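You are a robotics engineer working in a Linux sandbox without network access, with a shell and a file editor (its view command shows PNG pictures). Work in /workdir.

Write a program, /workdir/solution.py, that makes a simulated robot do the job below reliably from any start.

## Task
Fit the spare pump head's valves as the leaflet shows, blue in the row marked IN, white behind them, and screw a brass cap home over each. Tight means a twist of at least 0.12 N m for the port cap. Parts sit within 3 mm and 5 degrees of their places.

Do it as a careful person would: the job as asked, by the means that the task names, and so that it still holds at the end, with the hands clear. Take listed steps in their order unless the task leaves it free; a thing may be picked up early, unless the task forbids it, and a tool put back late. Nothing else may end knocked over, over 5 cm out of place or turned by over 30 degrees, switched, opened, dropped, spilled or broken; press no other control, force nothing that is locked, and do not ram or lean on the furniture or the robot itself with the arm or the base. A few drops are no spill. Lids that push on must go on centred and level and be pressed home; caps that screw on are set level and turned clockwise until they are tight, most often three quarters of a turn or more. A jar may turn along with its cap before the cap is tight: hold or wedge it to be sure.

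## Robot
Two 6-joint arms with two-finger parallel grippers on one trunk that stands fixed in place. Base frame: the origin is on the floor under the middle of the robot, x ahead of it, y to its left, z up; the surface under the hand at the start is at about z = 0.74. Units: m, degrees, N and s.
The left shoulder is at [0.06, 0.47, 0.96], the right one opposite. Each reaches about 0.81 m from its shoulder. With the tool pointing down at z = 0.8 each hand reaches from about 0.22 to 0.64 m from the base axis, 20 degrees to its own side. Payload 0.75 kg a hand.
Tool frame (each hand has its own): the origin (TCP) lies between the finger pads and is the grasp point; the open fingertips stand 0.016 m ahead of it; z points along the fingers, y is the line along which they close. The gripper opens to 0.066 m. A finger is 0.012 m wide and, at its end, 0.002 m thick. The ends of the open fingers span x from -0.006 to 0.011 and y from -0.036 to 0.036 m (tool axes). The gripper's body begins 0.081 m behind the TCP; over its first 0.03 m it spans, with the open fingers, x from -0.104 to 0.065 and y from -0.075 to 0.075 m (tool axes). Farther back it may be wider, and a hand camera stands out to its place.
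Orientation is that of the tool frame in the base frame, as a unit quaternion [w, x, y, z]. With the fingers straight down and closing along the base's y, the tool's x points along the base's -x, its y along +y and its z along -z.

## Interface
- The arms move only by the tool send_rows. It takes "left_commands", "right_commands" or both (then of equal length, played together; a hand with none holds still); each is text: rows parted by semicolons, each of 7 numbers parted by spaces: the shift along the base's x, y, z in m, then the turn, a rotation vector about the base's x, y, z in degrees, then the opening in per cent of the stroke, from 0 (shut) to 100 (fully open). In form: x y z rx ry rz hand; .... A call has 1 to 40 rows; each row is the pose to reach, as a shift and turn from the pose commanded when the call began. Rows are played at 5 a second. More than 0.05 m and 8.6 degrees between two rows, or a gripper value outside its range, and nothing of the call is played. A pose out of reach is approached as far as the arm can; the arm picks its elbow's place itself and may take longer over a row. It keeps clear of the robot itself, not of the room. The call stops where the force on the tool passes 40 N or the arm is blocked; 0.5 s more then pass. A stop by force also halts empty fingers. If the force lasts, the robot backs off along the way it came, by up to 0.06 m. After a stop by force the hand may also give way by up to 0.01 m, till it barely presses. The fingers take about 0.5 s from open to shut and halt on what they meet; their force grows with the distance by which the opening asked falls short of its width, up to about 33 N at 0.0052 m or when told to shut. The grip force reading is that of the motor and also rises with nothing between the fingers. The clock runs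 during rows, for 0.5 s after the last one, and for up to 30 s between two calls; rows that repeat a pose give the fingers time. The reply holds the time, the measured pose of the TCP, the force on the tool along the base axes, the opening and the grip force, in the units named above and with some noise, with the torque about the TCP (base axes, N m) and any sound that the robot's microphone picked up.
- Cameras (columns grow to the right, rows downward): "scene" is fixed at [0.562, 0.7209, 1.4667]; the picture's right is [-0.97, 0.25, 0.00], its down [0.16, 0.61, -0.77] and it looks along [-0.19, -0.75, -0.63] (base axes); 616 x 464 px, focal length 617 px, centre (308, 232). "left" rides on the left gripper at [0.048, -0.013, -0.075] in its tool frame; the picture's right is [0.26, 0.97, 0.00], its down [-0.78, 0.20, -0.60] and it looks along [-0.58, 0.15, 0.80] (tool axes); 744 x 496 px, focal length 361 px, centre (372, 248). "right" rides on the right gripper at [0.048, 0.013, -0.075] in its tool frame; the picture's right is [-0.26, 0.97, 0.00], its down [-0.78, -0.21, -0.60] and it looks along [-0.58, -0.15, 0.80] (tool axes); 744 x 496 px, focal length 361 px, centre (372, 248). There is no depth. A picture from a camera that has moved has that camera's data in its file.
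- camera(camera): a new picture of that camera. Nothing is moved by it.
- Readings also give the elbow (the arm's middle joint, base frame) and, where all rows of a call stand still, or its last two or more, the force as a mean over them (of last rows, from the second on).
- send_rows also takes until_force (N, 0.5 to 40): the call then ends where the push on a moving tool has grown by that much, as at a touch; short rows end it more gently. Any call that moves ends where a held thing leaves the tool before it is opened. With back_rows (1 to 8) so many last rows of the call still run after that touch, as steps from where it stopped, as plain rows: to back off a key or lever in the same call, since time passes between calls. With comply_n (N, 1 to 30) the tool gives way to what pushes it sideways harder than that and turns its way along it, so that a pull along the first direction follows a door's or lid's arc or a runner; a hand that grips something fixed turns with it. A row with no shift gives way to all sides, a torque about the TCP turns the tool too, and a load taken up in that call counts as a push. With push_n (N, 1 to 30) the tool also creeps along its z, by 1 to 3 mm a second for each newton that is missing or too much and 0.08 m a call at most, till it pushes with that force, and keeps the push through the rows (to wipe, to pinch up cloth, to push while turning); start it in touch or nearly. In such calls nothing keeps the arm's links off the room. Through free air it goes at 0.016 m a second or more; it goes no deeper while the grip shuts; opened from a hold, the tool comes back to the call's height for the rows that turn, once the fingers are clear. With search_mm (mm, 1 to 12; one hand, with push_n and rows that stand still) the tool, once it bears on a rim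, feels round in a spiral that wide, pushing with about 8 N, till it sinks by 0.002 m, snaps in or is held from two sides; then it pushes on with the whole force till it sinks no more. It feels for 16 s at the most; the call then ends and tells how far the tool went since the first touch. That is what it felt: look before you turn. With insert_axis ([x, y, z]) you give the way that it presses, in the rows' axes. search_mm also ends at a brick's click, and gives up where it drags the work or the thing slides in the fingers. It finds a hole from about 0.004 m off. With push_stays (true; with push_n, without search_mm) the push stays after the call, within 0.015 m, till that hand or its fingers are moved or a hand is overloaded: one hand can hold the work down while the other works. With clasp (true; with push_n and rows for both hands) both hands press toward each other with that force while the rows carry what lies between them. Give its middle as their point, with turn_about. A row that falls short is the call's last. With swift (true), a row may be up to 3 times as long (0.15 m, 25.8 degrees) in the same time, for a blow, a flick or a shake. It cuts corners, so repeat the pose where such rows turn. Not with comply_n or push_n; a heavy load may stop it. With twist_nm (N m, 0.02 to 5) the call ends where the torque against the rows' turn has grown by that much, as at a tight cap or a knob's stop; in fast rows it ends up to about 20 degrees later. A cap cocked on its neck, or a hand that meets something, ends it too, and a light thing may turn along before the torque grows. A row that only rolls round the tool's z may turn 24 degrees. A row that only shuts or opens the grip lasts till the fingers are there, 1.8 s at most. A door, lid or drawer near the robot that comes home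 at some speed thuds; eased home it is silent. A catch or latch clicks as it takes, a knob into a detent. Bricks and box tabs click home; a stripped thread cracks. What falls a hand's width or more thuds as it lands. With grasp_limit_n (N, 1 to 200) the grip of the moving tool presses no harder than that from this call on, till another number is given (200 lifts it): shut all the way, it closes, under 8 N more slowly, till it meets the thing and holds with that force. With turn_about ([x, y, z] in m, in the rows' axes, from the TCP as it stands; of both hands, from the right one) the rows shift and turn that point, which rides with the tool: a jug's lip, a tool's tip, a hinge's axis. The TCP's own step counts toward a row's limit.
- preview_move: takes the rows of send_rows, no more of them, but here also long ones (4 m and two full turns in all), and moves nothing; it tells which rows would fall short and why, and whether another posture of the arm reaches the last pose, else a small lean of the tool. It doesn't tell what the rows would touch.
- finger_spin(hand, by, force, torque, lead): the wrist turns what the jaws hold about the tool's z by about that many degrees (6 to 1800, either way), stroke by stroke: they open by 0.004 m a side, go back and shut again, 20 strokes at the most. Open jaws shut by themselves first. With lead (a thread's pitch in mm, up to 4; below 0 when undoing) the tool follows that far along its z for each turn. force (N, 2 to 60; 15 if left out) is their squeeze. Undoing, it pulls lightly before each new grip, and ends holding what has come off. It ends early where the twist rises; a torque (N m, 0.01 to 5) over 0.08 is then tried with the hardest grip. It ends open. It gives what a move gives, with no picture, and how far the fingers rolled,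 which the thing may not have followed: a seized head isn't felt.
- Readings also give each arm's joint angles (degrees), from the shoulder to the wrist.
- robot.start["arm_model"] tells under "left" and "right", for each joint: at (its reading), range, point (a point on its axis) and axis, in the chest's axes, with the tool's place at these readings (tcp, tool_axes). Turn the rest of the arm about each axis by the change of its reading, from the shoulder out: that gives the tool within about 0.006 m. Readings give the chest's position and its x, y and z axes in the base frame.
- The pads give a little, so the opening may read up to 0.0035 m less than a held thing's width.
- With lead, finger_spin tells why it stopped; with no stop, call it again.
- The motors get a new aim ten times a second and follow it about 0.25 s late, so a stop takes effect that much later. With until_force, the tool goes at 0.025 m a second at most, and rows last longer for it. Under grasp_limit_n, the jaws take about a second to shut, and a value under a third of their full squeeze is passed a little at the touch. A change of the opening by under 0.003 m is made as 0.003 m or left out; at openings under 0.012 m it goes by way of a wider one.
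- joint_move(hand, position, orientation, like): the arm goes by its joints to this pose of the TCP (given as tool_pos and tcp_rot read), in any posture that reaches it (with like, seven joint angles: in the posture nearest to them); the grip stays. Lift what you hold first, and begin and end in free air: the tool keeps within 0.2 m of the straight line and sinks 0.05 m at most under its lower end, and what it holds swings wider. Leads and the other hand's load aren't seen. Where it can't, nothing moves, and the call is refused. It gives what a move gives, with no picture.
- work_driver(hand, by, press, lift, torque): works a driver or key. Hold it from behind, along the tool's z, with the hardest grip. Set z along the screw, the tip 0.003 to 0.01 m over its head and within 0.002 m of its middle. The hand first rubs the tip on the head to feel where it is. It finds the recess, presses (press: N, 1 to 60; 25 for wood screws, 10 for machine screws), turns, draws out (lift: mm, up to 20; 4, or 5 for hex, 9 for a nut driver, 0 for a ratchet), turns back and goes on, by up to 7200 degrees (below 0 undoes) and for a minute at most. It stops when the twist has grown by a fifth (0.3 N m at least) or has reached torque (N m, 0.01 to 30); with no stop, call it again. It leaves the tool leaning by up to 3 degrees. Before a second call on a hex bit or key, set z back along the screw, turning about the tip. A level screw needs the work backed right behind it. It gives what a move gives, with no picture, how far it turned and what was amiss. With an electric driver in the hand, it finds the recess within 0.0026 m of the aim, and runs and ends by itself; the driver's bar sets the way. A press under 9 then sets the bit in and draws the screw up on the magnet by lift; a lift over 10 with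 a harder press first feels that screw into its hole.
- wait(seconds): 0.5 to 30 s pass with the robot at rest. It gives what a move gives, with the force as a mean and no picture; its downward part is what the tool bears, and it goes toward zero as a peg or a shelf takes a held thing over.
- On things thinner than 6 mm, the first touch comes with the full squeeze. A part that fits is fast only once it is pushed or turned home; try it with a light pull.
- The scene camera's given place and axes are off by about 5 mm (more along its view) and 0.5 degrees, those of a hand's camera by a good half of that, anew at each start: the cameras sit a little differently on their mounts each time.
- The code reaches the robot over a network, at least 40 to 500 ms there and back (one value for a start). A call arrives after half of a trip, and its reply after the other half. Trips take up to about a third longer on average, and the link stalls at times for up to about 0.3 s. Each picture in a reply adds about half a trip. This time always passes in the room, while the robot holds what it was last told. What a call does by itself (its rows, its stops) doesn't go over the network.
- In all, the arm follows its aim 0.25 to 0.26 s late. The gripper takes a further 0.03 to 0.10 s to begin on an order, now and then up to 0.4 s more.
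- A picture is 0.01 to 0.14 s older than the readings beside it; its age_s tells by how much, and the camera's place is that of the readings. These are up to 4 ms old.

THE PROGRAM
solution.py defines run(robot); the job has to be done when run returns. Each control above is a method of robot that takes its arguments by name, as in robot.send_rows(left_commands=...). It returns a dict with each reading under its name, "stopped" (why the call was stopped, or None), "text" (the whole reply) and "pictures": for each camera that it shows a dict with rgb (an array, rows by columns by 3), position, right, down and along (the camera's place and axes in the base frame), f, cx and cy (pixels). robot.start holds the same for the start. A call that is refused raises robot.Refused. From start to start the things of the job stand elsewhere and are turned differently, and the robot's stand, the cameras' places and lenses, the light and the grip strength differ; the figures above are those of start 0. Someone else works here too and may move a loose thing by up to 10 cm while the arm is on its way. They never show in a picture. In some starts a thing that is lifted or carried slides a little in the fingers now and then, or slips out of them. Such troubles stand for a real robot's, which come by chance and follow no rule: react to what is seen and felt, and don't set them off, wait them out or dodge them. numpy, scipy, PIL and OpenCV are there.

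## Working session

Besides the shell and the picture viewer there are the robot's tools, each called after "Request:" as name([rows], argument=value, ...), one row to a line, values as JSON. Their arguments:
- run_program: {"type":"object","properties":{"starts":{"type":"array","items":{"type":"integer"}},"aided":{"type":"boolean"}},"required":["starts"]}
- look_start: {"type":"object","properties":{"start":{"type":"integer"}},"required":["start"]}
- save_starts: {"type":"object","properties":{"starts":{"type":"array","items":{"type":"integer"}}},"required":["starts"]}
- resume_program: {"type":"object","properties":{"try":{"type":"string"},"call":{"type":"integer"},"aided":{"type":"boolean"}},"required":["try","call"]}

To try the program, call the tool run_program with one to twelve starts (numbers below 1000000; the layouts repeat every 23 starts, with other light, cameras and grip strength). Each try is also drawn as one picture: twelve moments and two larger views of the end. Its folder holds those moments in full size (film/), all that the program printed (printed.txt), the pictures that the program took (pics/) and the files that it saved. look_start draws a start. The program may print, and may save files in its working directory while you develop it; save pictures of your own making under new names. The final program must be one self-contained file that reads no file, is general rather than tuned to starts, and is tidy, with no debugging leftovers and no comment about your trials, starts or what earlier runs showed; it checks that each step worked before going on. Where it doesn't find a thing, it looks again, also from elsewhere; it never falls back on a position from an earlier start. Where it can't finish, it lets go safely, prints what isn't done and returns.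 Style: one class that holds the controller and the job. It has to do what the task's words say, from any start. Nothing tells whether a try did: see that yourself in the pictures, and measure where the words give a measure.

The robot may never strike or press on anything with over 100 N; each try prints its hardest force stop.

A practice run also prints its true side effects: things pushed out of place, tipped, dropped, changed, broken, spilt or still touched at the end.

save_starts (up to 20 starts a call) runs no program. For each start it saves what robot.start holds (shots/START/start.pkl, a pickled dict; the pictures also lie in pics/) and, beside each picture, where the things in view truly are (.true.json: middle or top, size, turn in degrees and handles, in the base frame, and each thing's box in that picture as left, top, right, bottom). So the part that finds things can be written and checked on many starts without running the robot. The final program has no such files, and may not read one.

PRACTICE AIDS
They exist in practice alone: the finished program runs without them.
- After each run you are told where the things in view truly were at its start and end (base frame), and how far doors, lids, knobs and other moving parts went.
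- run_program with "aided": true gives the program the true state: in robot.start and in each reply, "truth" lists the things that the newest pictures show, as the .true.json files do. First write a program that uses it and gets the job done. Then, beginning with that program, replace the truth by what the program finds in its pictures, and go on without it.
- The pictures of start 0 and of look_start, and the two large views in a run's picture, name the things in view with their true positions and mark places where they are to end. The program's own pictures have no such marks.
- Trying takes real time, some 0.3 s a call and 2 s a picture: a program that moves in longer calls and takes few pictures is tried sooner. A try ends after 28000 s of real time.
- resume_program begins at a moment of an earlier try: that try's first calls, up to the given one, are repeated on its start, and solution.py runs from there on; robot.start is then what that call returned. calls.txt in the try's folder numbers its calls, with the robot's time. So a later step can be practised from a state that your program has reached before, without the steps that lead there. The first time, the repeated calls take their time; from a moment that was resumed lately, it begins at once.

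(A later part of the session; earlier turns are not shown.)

```bash
cd /workdir; awk '/PLAN.*cap/{p=1} p' runs/019_start11/log.txt | grep "PLAN\|fit cap_o T\|fit cap_o F.* \[\S* \S* [45]\|SETB\|  0 tip" | awk '/PLAN/{n++} n<=4||n==9' | cut -c1-150
```

```text
 154 #107 PLAN left cap [67.9 -233.2] port 3 tilt 18.0 pick 22 place 89 cost 0.07
 161 #109   fit cap_o True 0.69 132 [68.9 -234.2 -1.0] yaw 24.2 lean 0.2 moved [0.2 -0.1 1.7 0.6 -1.3 -0.4]
 164 #111   fit cap_o True 0.71 133 [68.8 -235.6 -0.7] yaw 24.6 lean 0.1 moved [-0.1 0.0 0.4 -0.7 -1.2 0.2]
 167 #113    l  0 tip [68.4 -236.2 13.7] h22.2 t17.8 w21.1 F [0.8 -2.0 7.2] Tz -0.01
 167 #114   fit cap_o True 0.69 88 [68.8 -235.7 -0.5] yaw 24.1 lean 0.1 moved [-0.0 0.1 1.9 -0.1 -0.1 0.2]
 172 #116   fit cap_o True 0.68 89 [-49.5 22.4 51.5] yaw 121.0 lean 0.8 moved [-0.0 0.2 -0.0 -0.1 0.0 -0.2]
 172 #116   fit cap_o True 0.75 87 [-51.3 24.9 49.2] yaw 120.4 lean 0.3 moved [-0.5 -0.7 -0.6 3.0 0.2 -2.5]
 178 #121 SETBACK the cap does not go into its port
 179 #123    l  0 tip [-46.7 24.8 59.5] h118.7 t17.8 w21.1 F [0.6 -0.2 8.9] Tz 0.03
 186 #126    l  0 tip [66.0 -238.0 14.2] h23.8 t17.2 w27.2 F [2.8 -0.8 4.5] Tz -0.13
 191 #129   fit cap_o True 0.78 99 [-83.2 -116.1 -0.6] yaw 3.7 lean 0.1 moved [-0.1 0.1 3.7 -3.7 -1.1 -0.6]
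 195 #131   fit cap_o True 0.75 141 [-113.7 -190.1 -1.3] yaw 3.7 lean 0.2 moved [0.1 0.2 3.7 -2.7 -0.1 -1.3]
 195 #131   fit cap_o True 0.77 152 [35.7 -164.3 -1.2] yaw 14.7 lean 0.0 moved [0.0 -0.0 14.7 1.2 0.2 -1.2]
 195 #131   fit cap_o True 0.75 144 [-21.2 -142.8 -0.5] yaw 14.5 lean 0.1 moved [0.1 0.1 14.5 -0.2 0.7 -0.5]
 195 #131   fit cap_o True 0.76 142 [95.4 -138.6 -0.7] yaw 5.6 lean 0.1 moved [0.1 -0.1 5.6 0.9 1.9 -0.7]
 200 #133   fit cap_o False 0.34 103 [-432.0 108.9 1.6] yaw 44.7 lean 0.0 moved [-0.0 0.0 44.7 -12.0 7.9 1.6]
 204 #135   fit cap_o True 0.75 142 [65.1 -236.8 -0.6] yaw 24.6 lean 0.1 moved [0.1 0.0 24.6 0.6 1.2 -0.6]
 204 #135 PLAN left cap [65.1 -236.8] port 3 tilt 18.0 pick 23 place 89 cost 0.09
 211 #137   fit cap_o True 0.70 132 [65.5 -238.2 -0.8] yaw 24.3 lean 0.1 moved [0.1 -0.0 -0.4 -0.1 -1.4 -0.1]
 214 #139   fit cap_o True 0.71 133 [65.7 -239.1 -0.7] yaw 24.3 lean 0.1 moved [-0.1 -0.0 0.0 -0.3 -0.9 0.0]
 220 #144    l  0 tip [65.0 -240.5 12.5] h22.2 t17.8 w21.1 F [-0.3 0.3 1.0] Tz 0.08
 220 #145   fit cap_o True 0.69 86 [65.4 -240.0 -1.1] yaw 24.3 lean 0.2 moved [-0.0 0.2 1.7 -0.5 -0.7 -0.4]
 225 #147   fit cap_o True 0.69 87 [-48.6 20.3 50.3] yaw 121.0 lean 1.1 moved [-0.0 0.2 -0.0 -0.1 -0.1 -0.2]
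 225 #147   fit cap_o True 0.74 85 [-50.3 22.6 48.0] yaw 120.3 lean 0.7 moved [-0.3 -0.1 -0.7 2.7 0.2 -2.4]
 232 #153 SETBACK the cap does not go into its port
 233 #155    l  0 tip [-48.9 29.1 58.1] h118.7 t19.1 w21.1 F [2.3 -2.6 11.9] Tz 0.06
 242 #158    l  0 tip [65.2 -238.9 13.3] h24.4 t18.3 w27.0 F [0.6 -0.3 1.0] Tz -0.07
 247 #161   fit cap_o True 0.77 91 [-83.1 -116.1 -0.4] yaw -1.6 lean 0.1 moved [-0.0 0.1 -1.6 -3.6 -2.6 -0.4]
 247 #161   fit cap_o False 0.29 153 [-291.0 -99.4 0.1] yaw 55.2 lean 0.1 moved [0.1 -0.1 55.2 -3.0 5.1 0.1]
 251 #163   fit cap_o True 0.76 141 [-113.8 -190.3 -1.3] yaw 2.8 lean 0.2 moved [0.1 0.2 2.8 -2.8 -0.3 -1.3]
 251 #163   fit cap_o True 0.69 150 [35.8 -164.5 -1.2] yaw 13.8 lean 0.0 moved [0.0 -0.0 13.8 1.3 1.5 -1.2]
 251 #163   fit cap_o True 0.77 143 [-21.2 -143.0 -0.6] yaw 12.8 lean 0.1 moved [0.1 0.1 12.8 -0.2 2.0 -0.6]
 251 #163   fit cap_o True 0.74 142 [95.3 -138.8 -0.5] yaw 5.8 lean 0.2 moved [0.1 -0.0 5.8 0.8 1.7 -0.5]
 259 #167   fit cap_o True 0.76 143 [63.7 -236.4 -0.4] yaw 25.1 lean 0.2 moved [0.2 0.0 25.1 0.7 1.6 -0.4]
 259 #167 PLAN left cap [63.7 -236.4] port 3 tilt 18.0 pick 23 place 89 cost 0.09
 266 #169   fit cap_o True 0.73 133 [64.0 -237.6 -0.5] yaw 24.9 lean 0.2 moved [0.2 -0.0 -0.3 -0.2 -1.2 -0.1]
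 269 #171   fit cap_o True 0.72 133 [64.0 -237.7 -0.1] yaw 25.1 lean 0.1 moved [0.1 0.0 0.2 0.0 -0.0 0.4]
 271 #173    l  0 tip [64.9 -236.8 14.3] h22.9 t18.3 w21.1 F [-2.8 1.9 4.3] Tz -0.15
 271 #174   fit cap_o True 0.74 92 [64.0 -236.8 0.0] yaw 24.8 lean 0.1 moved [-0.1 0.0 2.0 0.3 0.8 0.1]
 276 #176   fit cap_o True 0.72 92 [-47.5 21.4 48.2] yaw 120.8 lean 1.1 moved [-0.0 0.2 0.0 0.0 -0.0 -0.2]
 276 #176   fit cap_o True 0.73 92 [-47.5 21.3 48.1] yaw 120.8 lean 1.7 moved [-0.0 0.8 -0.1 -0.1 0.0 -0.3]
 284 #180    l  0 tip [-46.9 26.4 51.1] h59.1 t18.9 w37.1 F [-2.2 1.2 -0.3] Tz 0.03
 284 #181 PLAN left cap [-83.1 -116.1] port 4 tilt 21.0 pick 59 place 114 cost 0.07
 288 #183   fit cap_o True 0.71 132 [-82.9 -115.5 -1.6] yaw 2.8 lean 0.1 moved [0.1 0.0 4.4 0.2 0.5 -1.3]
 291 #185   fit cap_o True 0.68 144 [-83.4 -116.2 -0.8] yaw 3.2 lean 0.1 moved [-0.1 0.1 0.4 -0.6 -0.6 0.8]
 294 #187    l  0 tip [-83.8 -116.3 13.4] h64.2 t21.2 w21.1 F [0.9 -0.5 4.3] Tz -0.06
 294 #188   fit cap_o True 0.61 92 [-83.6 -114.3 -1.7] yaw 65.0 lean 0.0 moved [-0.0 0.0 0.7 1.6 1.0 -1.0]
 299 #190   fit cap_o True 0.60 90 [0.1 22.3 53.1] yaw 145.4 lean 0.3 moved [-0.0 -0.4 0.0 -0.4 -0.0 -0.2]
 299 #190   fit cap_o True 0.75 90 [-1.8 23.8 51.8] yaw 143.4 lean 2.1 moved [0.2 -2.3 -1.9 2.0 -0.1 -1.4]
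 304 #194 SETBACK the cap does not go into its port
 305 #196    l  0 tip [1.1 26.7 57.6] h144.2 t19.5 w21.1 F [0.8 1.7 5.7] Tz 0.11
 313 #199    l  0 tip [-84.3 -117.0 13.7] h65.2 t19.1 w27.0 F [-1.7 1.5 -0.8] Tz 0.09
 317 #202   fit cap_o True 0.80 100 [-84.7 -117.0 -0.7] yaw 1.8 lean 0.2 moved [-0.1 0.1 1.8 -3.7 -2.0 -0.7]
 317 #202   fit cap_o True 0.52 58 [-374.9 -46.8 0.5] yaw 0.1 lean 0.0 moved [0.0 0.0 0.1 -8.9 -5.3 0.5]
 322 #204   fit cap_o True 0.75 141 [-113.6 -190.2 -1.3] yaw 3.6 lean 0.2 moved [0.1 0.1 3.6 -2.6 -0.2 -1.3]
 322 #204   fit cap_o True 0.75 152 [35.7 -164.4 -1.1] yaw 14.7 lean 0.1 moved [-0.0 -0.1 14.7 1.2 1.6 -1.1]
 322 #204   fit cap_o True 0.76 145 [-21.3 -142.8 -0.6] yaw 15.7 lean 0.1 moved [0.1 -0.0 15.7 -0.3 0.7 -0.6]
 322 #204   fit cap_o True 0.76 142 [95.4 -138.8 -0.7] yaw 5.7 lean 0.2 moved [0.2 -0.0 5.7 0.9 1.7 -0.7]
 420 #270 PLAN left cap [-84.7 -117.0] port 2 tilt 15.0 pick 120 place 124 cost 0.07
 423 #272   fit cap_o True 0.75 132 [-84.9 -116.8 -1.4] yaw 3.6 lean 0.1 moved [0.1 -0.0 1.8 -0.2 0.2 -0.8]
 426 #274   fit cap_o True 0.58 137 [-85.6 -116.8 -1.4] yaw 3.1 lean 0.2 moved [0.1 -0.1 -0.5 -0.8 0.1 0.0]
 431 #278    l  0 tip [-84.2 -117.2 12.7] h124.6 t14.8 w21.1 F [-1.6 3.1 1.3] Tz -0.01
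 431 #279   fit cap_o True 0.68 80 [-85.9 -115.8 -2.9] yaw 123.3 lean 0.1 moved [0.0 -0.1 -1.2 0.9 -0.3 -1.4]
 434 #281   fit cap_o True 0.61 80 [46.8 -28.1 52.7] yaw 152.9 lean 0.5 moved [-0.0 -0.2 -0.0 0.0 0.1 0.3]
 434 #281   fit cap_o True 0.70 80 [46.0 -27.8 52.6] yaw 153.3 lean 2.9 moved [0.3 -2.8 0.3 0.9 0.2 0.2]
 438 #284 SETBACK the cap does not go into its port
 439 #286    l  0 tip [51.0 -22.0 58.6] h154.1 t12.2 w21.1 F [-1.6 0.8 11.0] Tz 0.04
 446 #289    l  0 tip [-82.9 -116.5 12.6] h123.4 t12.4 w27.0 F [3.3 -3.1 0.3] Tz -0.01
```

```bash
cd /workdir && ls dev runs | head -150
```

```text
dev:
__pycache__
a1.py
a2.py
build.py
c1.py
c2.py
c3.py
c4.py
c5.py
cal1.py
cal2.pkl
cal2.py
cal3.pkl
cal3.py
cal4.py
capstat.py
ctl.py
ctx.sh
d0.pkl
d0.py
d1.py
d2.py
d3.py
dbg.py
exp.py
f1.py
f2.py
g1.py
g2.py
g3.py
g4.py
heads.pkl
j1.py
kin.py
l1.py
lib.py
m.py
main.py
mont.py
p1_vision.py
p2_job.py
pair.py
plan_test.py
poses5.pkl
t1.py
td.py
truth.py
tumb.pkl
vis.py
wrap.py
z.py

runs:
002_start1
004_start0
005_start0
006_start0
006_start3
007_start0
008_start0
009_start0
010_start0
011_start0
012_start0
013_start0
013_start2
014_start2
015_start18
016_start0
016_start18
017_start19
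017_start23
017_start25
017_start27
017_start28
017_start30
017_start32
017_start34
017_start36
017_start39
018_start0
018_start18
018_start4
019_start10
019_start11
019_start12
019_start13
019_start14
019_start19
019_start4
019_start5
019_start6
019_start7
019_start8
019_start9
020_start18
020_start4
020_start8
020_start9
```

```bash
cd /workdir && cat dev/p1_vision.py
```

```text
"""Fits the spare pump head's six valves and screws a brass cap home over each.

Places are kept in the pump head's frame: the origin on the bench under its middle, x along the rows of ports and y
away from the robot. A stance is the place of the fingertips, the heading that the tool leans towards, and its tilt.
The arms are soft and their readings are off, so each arm's model is corrected whenever its camera sees the head.
"""
import itertools
from collections import namedtuple
from types import SimpleNamespace

import cv2
import numpy as np
from scipy import ndimage, optimize

MM, RAD = 0.001, np.pi / 180
UP = np.array([0.0, 0, 1])

BENCH_HEIGHT = 0.74
RIM = 40 * MM
PLATE = np.array([97, 69]) * MM
PORTS = np.array([[x, y, 0] for y in (-25, 25) for x in (-48, 0, 48)]) * MM


def frame(turn=(0, 0, 0), shift=(0, 0, 0)):
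    """4x4 transform from a rotation vector (radians) and a shift."""
    out = np.eye(4)
    out[:3, :3] = cv2.Rodrigues(np.array(turn, float))[0]
    out[:3, 3] = shift
    return out


def nudge(x):
    return frame(x[:3], x[3:6])


def twist_of(pose):
    """Inverse of nudge."""
    r = pose[:3, :3]
    axis = np.array([r[2, 1] - r[1, 2], r[0, 2] - r[2, 0], r[1, 0] - r[0, 1]]) / 2
    sine, cosine = np.linalg.norm(axis), (np.trace(r) - 1) / 2
    if cosine < -0.99:
        return np.r_[cv2.Rodrigues(r)[0].ravel(), pose[:3, 3]]
    return np.r_[axis * np.arctan2(sine, cosine) / max(sine, 1e-12), pose[:3, 3]]


def inv(pose):
    out = np.eye(4)
    out[:3, :3] = pose[:3, :3].T
    out[:3, 3] = -pose[:3, :3].T @ pose[:3, 3]
    return out


def apply(pose, points):
    return np.asarray(points) @ pose[:3, :3].T + pose[:3, 3]


def make_view(picture):
    rgb = picture["rgb"].astype(np.float32)
    pose = np.eye(4)
    pose[:3] = np.array([picture[k] for k in ("right", "down", "along", "position")]).T
    return SimpleNamespace(rgb=rgb, log=np.log(cv2.GaussianBlur(rgb, (0, 0), 0.7) + 25), pose=pose, f=picture["f"],
                           centre=np.array([picture["cx"], picture["cy"]]) - 0.5,
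                           hidden=np.zeros(rgb.shape[:2], np.uint8), oriented=None)


def project(view, points):
    return points[..., :2] / np.maximum(points[..., 2:], 1e-3) * view.f + view.centre


def sample(image, uv):
    uv = uv.astype(np.float32)
    return cv2.remap(image, uv[..., 0], uv[..., 1], cv2.INTER_LINEAR, borderMode=cv2.BORDER_REPLICATE)


def masked_mean(image, mask):
    return cv2.filter2D(image.astype(np.float32), -1, (mask / mask.sum()).astype(np.float32))


def circle(radius, z, count=40, centre=(0, 0)):
    """Edge samples as rows of point and tangent, anticlockwise from above."""
    a = np.arange(count) * 2 * np.pi / count
    return np.c_[centre[0] + radius * np.cos(a), centre[1] + radius * np.sin(a), np.full(count, z),
                 -np.sin(a), np.cos(a), np.zeros(count)]


def segment(a, b, count):
    a, b = np.array(a, float), np.array(b, float)
    along = np.linspace(0.08, 0.92, count)[:, None]
    return np.c_[a + (b - a) * along, np.tile((b - a) / np.linalg.norm(b - a), (count, 1))]


def polygon(corners, count):
    return np.vstack([segment(a, b, count) for a, b in zip(corners, np.roll(corners, -1, 0))])


def facing(edges, eye):
    """How far the eye lies outside each sample of an anticlockwise, level outline."""
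    return (eye[0] - edges[:, 0]) * edges[:, 4] - (eye[1] - edges[:, 1]) * edges[:, 3]


def behind(edges, eye, centre, radius, low, high):
    """Which samples an upright cylinder hides from the eye."""
    start, way = edges[:, :3], eye - edges[:, :3]
    rise = np.where(np.abs(way[:, 2]) < 1e-9, 1e-9, way[:, 2])
    first, last = np.sort([(low - start[:, 2]) / rise, (high - start[:, 2]) / rise], axis=0)
    first, last = np.maximum(first, 0), np.minimum(last, 1)
    offset = np.asarray(centre)[:2] - start[:, :2]
    nearest = np.clip((offset * way[:, :2]).sum(1) / ((way[:, :2] ** 2).sum(1) + 1e-12), first, last)
    return (last > first) & (np.linalg.norm(way[:, :2] * nearest[:, None] - offset, axis=1) < radius)


def rectangle(x, y0, y1, z):
    return np.array([[-x, y0, z], [x, y0, z], [x, y1, z], [-x, y1, z]]) * MM


def head_outline(eye, capped=()):
    """The pump head's edges that an eye at this place of the head's frame can see."""
    rims = [circle(18 * MM, RIM, 44, port) for port in PORTS]
    rims += [circle(12.5 * MM, RIM, 36, port) for i, port in enumerate(PORTS) if i not in capped]
    plate = polygon(rectangle(97, -69, 69, 8), 20)
    low = np.vstack([plate[facing(plate, eye) < 0], polygon(rectangle(25, -66, -50, 8), 9),
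                     polygon(rectangle(25, 50, 66, 8), 9)])
    for x, y in itertools.product((-0.06, -0.03, 0, 0.03, 0.06), (-0.025, 0.025)):
        low = low[~behind(low, eye, (x, y), 0.025, 0.009, 0.038)]
    edges = np.vstack(rims + [low])
    for i in capped:
        edges = edges[~behind(edges, eye, PORTS[i], 15.5 * MM, 0.0405, 0.054)]
    return edges


def near_side(eye, radius, z, count):
    edges = circle(radius * MM, z * MM, count)
    return edges[facing(edges, eye) > 0]


def flanks(eye, radius, low, high, count):
    """The two upright lines that bound a cylinder as the eye sees it."""
    towards, half = np.arctan2(eye[1], eye[0]), np.arccos(min(1, radius * MM / np.hypot(*eye[:2])))
    feet = [radius * np.array([np.cos(towards + turn), np.sin(towards + turn)]) for turn in (-half, half)]
    return np.vstack([segment(np.r_[foot, low] * MM, np.r_[foot, high] * MM, count) for foot in feet])


def cap_outline(eye):
    """A cap's visible edges in its own frame: origin under the stub, x through a corner of the hexagon."""
    angle, flat = np.arange(12) * np.pi / 6, np.arange(12) % 2
    radius = np.where(flat, 11, 12.7) * MM
    crown = np.c_[radius * np.cos(angle), radius * np.sin(angle), np.where(flat, 22, 21) * MM]
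    front = (crown[1::2, :2] * (eye[:2] - crown[1::2, :2])).sum(1) > 0
    corners = [segment([*crown[2 * i, :2], 10 * MM], crown[2 * i], 7) for i in range(6) if front[i] or front[i - 1]]
    flange = circle(15 * MM, 9 * MM, 64)
    stub = np.vstack([near_side(eye, 12.2, 2.5, 40)])
    return np.vstack([polygon(crown, 4), *corners, flange[~behind(flange, eye, (0, 0), 12.5 * MM, 0.010, 0.022)],
                      near_side(eye, 14.7, 7.2, 48), stub[~behind(stub, eye, (0, 0), 15.3 * MM, 0.007, 0.009)]])


def valve_outline(eye):
    """A valve's visible edges in its own frame: origin under the base."""
    ring = circle(10 * MM, 9.4 * MM, 48)
    lower = np.vstack([ring, near_side(eye, 7.4, 9.8, 24), near_side(eye, 9.9, 6.6, 32), near_side(eye, 9.6, 3, 32),
                       flanks(eye, 7.4, 11, 24, 6), flanks(eye, 10, 4, 9, 3)])
    return np.vstack([circle(7.45 * MM, 24.9 * MM, 48), near_side(eye, 6.3, 26, 24),
                      lower[~behind(lower, eye, (0, 0), 7.3 * MM, 0.010, 0.026)]])


def in_picture(view, edges, pose):
    """Points (camera frame), pixels and picture normals of the samples that the view shows."""
    points = apply(pose, edges[:, :3])
    uv = project(view, points)
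    height, width = view.hidden.shape
    keep = np.flatnonzero((points[:, 2] > 0.012) & (uv > 3).all(1) & (uv < [width - 4, height - 4]).all(1))
    keep = keep[view.hidden[uv[keep, 1].astype(int), uv[keep, 0].astype(int)] == 0]
    tangent = project(view, points[keep] + 1e-5 * edges[keep, 3:6] @ pose[:3, :3].T) - uv[keep]
    tangent /= np.linalg.norm(tangent, axis=1, keepdims=True) + 1e-12
    return edges[keep], points[keep], uv[keep], np.c_[tangent[:, 1], -tangent[:, 0]]


def edge_peaks(view, uv, normal, reach):
    """Offsets along the normals at which the picture has an edge, with strengths from 0 to 1."""
    steps = np.arange(-reach - 1, reach + 1.01, 0.5)
    line = uv[:, None] + normal[:, None] * steps[:, None]
    side = normal[:, None, ::-1] * [1, -1]
    profile = sum(sample(view.log, line + side * k) for k in (-2, -1, 0, 1, 2)) / 5
    slope = np.sqrt(((profile[:, 2:] - profile[:, :-2]) ** 2).mean(2))
    left, mid, right = slope[:, :-2], slope[:, 1:-1], slope[:, 2:]
    peak = (mid > left) & (mid >= right)
    offset = steps[2:-2] + np.where(peak, 0.25 * (left - right) / np.minimum(left - 2 * mid + right, -1e-9), 0)
    return offset, peak * mid ** 2 / (mid ** 2 + 0.04 ** 2)


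def fit_outline(view, outline, guess, spread, start=None, blurs=(2.5, 2, 1.5, 1, 0.8, 0.8)):
    """Refine a thing's pose in the camera frame on the picture's edges.

    spread holds the guess's standard deviations: turns, then shifts, in the thing's frame.
    """
    pose = guess if start is None else start
    prior = np.diag(1 / np.square(spread))
    for blur in blurs:
        edges, points, uv, normal = in_picture(view, outline(inv(pose)[:3, 3]), pose)
        if len(edges) < 12:
            return SimpleNamespace(pose=guess, score=0, share=0, count=0, info=prior * 0)
        pull = np.c_[normal, -(normal * points[:, :2]).sum(1) / points[:, 2]] * view.f / points[:, 2:] @ pose[:3, :3]
        jacobian = np.c_[np.cross(edges[:, :3], pull), pull]
        offset, strength = edge_peaks(view, uv, normal, np.ceil(2.5 * blur))
        home, step = twist_of(inv(pose) @ guess), np.zeros(6)
        for _ in range(6):
            weight = strength * np.exp(-0.5 * ((offset - (jacobian @ step)[:, None]) / blur) ** 2)
            total = weight.sum(1)
            miss, trust = (weight * offset).sum(1) / (total + 1e-9), total / (total + 0.3)
            info = jacobian.T @ (jacobian * trust[:, None]) / (2 * blur) ** 2
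            step = np.linalg.solve(info + prior, jacobian.T @ (trust * miss) / (2 * blur) ** 2 + prior @ home)
        pose = pose @ nudge(step)
    hits = weight.max(1)
    home = twist_of(inv(pose) @ guess)
    return SimpleNamespace(pose=pose, score=hits.sum() - 0.25 * len(hits) - 0.5 * home @ prior @ home,
                           share=hits.mean(), count=len(hits), info=info)


def oriented_edges(grey, blur=1.0):
    """Twelve maps of edge strength, one for each direction of the normal."""
    grey = cv2.GaussianBlur(grey, (0, 0), blur)
    gx, gy = cv2.Sobel(grey, -1, 1, 0) / 8, cv2.Sobel(grey, -1, 0, 1) / 8
    power = gx * gx + gy * gy + 1e-9
    maps = []
    for angle in np.arange(12) * np.pi / 12:
        match = (gx * np.float32(np.cos(angle)) + gy * np.float32(np.sin(angle))) ** 2 / power
        match = np.square(np.square(match)) * power / (power + 0.015 ** 2)
        match = cv2.GaussianBlur(cv2.dilate(match, np.ones((3, 3))), (0, 0), 1.0)
        maps.append(match - cv2.blur(match, (25, 25)))
    return np.array(maps)


def direction_bin(normal):
    return np.round(np.arctan2(normal[:, 1], normal[:, 0]) * 12 / np.pi).astype(int) % 12


def find_head(view, camera, table):
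    """Search a whole picture for the six rims. Returns the best fit and its pose in the camera's parent frame."""
    cell = 1.5 * MM
    x, y = np.meshgrid(np.arange(0.1, 0.9, cell), np.arange(-0.65, 0.65, cell))
    uv = project(view, apply(inv(camera), np.dstack([x, y, np.full(x.shape, table + RIM)])))
    top = sample(view.log.mean(2), uv)
    rho = np.hypot(*np.mgrid[-15:16, -15:16]) * cell
    rim, bore, around = (rho > 0.013) & (rho < 0.0175), rho < 0.0115, (rho > 0.019) & (rho < 0.0225)
    level = masked_mean(top, rim)
    rough = np.sqrt(np.maximum(masked_mean(top * top, rim) - level ** 2, 0))
    ring = np.clip((level - np.maximum(masked_mean(top, bore), masked_mean(top, around) - 0.1)) / (rough + 0.1), 0, 2)
    ring = cv2.dilate(ring * ((uv > 0) & (uv < view.hidden.shape[::-1])).all(2), np.ones((3, 3)))
    found = []
    for yaw in np.radians(np.arange(0, 180, 3)):
        shifts = np.round(apply(frame((0, 0, yaw)), PORTS)[:, :2] / cell).astype(int)
        total = sum(np.roll(ring, (-dy, -dx), (0, 1)) for dx, dy in shifts)
        at = np.unravel_index(total.argmax(), total.shape)
        found.append((total[at], yaw, x[at], y[at]))
    fits = []
    for _, yaw, px, py in sorted(found, reverse=True)[:5]:
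        guess = inv(camera) @ frame((0, 0, yaw), (px, py, table))
        fits.append(fit_outline(view, head_outline, guess, [0.02, 0.02, 0.05, 0.005, 0.005, 0.008]))
    return max(fits, key=lambda fit: fit.score)


def search_outline(view, outline, guess, spread, reach, tries=3):
    """Like fit_outline, but first slides the outline over the picture by up to reach pixels."""
    _, points, uv, normal = in_picture(view, outline(inv(guess)[:3, 3]), guess)
    if len(uv) < 12:
        return fit_outline(view, outline, guess, spread)
    low = np.floor(uv.min(0)).astype(int) - reach - 14
    size = np.ceil(uv.max(0)).astype(int) + reach + 15 - low
    grid = np.dstack(np.meshgrid(np.arange(size[0]), np.arange(size[1]))) + low
    maps = oriented_edges(sample(view.log.mean(2), grid)) * (sample(view.hidden, grid) == 0)
    votes = sum(maps[k, v - reach:v + reach + 1, u - reach:u + reach + 1]
                for k, (u, v) in zip(direction_bin(normal), np.round(uv - low).astype(int)))
    peaks = np.argwhere(votes == ndimage.maximum_filter(votes, 5))
    peaks = peaks[np.argsort(-votes[tuple(peaks.T)])[:tries], ::-1] - reach
    metres = np.median(points[:, 2]) / view.f
    starts = [guess] + [frame(shift=np.r_[peak * metres, 0]) @ guess for peak in peaks if np.abs(peak).max() > 2]
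    return max((fit_outline(view, outline, guess, spread, start) for start in starts), key=lambda fit: fit.score)


def finger_outline(width):
    """Silhouette edges of both fingers in the tool's frame."""
    lines = [([-1.8, -0.13, 15.5], [7.85, -0.13, 15.5], 10), ([-1.8, -0.13, 15.5], [-16.2, 3.8, -25], 24),
             ([7.85, 2.47, 15.5], [14.1, 15.4, -15], 24)]
    place = lambda p, side: (np.array(p) * MM + [0, width / 2, 0]) * [1, side, 1]
    return np.vstack([segment(place(a, side), place(b, side), n) for a, b, n in lines for side in (-1, 1)])


def hide_fingers(view, mount, width):
    """Mark the part of a hand camera's picture that the fingers cover."""
    hull = np.array([[-1.8, -0.1, 15.5], [7.85, -0.1, 15.5], [7.85, 2.5, 15.5], [-29, 7.4, -61], [17.5, 22.5, -32],
                     [27, 5, -45], [31, 5, -58], [31, 25, -58], [27, 25, -45], [-20, 40, -61]]) * MM
    for side in (-1, 1):
        uv = project(view, apply(inv(mount), (hull + [0, width / 2, 0]) * [1, side, 1]))
        cv2.fillConvexPoly(view.hidden, cv2.convexHull(np.round(uv).astype(np.int32)), 1)
    view.hidden = cv2.dilate(view.hidden, np.ones((9, 9)))


def in_port(outline, base):
    """The outline of a part whose base lies at this height in a port, less what the port's wall hides."""
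    def visible(eye):
        edges = outline(eye)
        share = (RIM - base - edges[:, 2]) / (eye[2] - edges[:, 2])
        at_rim = edges[:, :2] + (eye[:2] - edges[:, :2]) * share[:, None]
        return edges[(share < 0) | (np.hypot(*at_rim.T) < 12 * MM)]
    return visible


def colours_at(view, points):
    """Logarithmic colours at a grid of points in the head's frame, and which of them the picture shows."""
    local = apply(inv(view.pose), points)
    uv = project(view, local)
    shown = (local[..., 2] > 0.02) & ((uv > 1) & (uv < np.array(view.hidden.shape[::-1]) - 2)).all(-1)
    return sample(view.log, uv), shown & (sample(view.hidden, uv) == 0)


def level_grid(xs, ys, z):
    x, y = np.meshgrid(xs, ys)
    return np.dstack([x, y, np.full(x.shape, z)])


def label_vote(view):
    """Positive where the labels say that the row nearer to the robot is IN, which is the shorter word."""
    vote = 0
    for side in (-1, 1):
        points = level_grid(np.arange(-22, 22.1, 0.5) * MM, side * np.arange(54.5, 61.6, 0.5) * MM, 8 * MM)
        colour, shown = colours_at(view, points)
        eye, flat = view.pose[:3, 3], points.reshape(-1, 3)
        if not shown.all() or any(behind(flat, eye, port, 22 * MM, 0.009, RIM).any() for port in PORTS):
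            continue
        grey, across = colour.mean((0, 2)), np.abs(points[0, :, 0]) / MM
        paper = np.median(grey[across > 18])
        middle, outer = paper - grey[across < 8].mean(), paper - grey[(across > 10.5) & (across < 14)].mean()
        if middle > 0.1:
            vote += side * np.clip(outer / middle - 0.45, -0.5, 0.5)
    return vote


def leaflet_foot(view):
    """The clearest straight edge from bench to paper behind the head, as strength, normal and distance."""
    best = (0, None, None)
    distances = np.arange(0.1, 0.3, 2 * MM)
    for turn in np.radians(np.arange(-24, 25)):
        points = apply(frame((0, 0, turn)), level_grid(np.arange(-0.2, 0.2, 4 * MM), distances, 0))
        colour, shown = colours_at(view, points)
        red = colour[..., 0]
        step = (np.clip(red[3:] - red[:-3], -0.4, 0.4) * (shown[3:] & shown[:-3])).mean(1)
        if step.max() > best[0]:
            best = (step.max(), np.array([-np.sin(turn), np.cos(turn), 0]), distances[step.argmax()])
    return best
```

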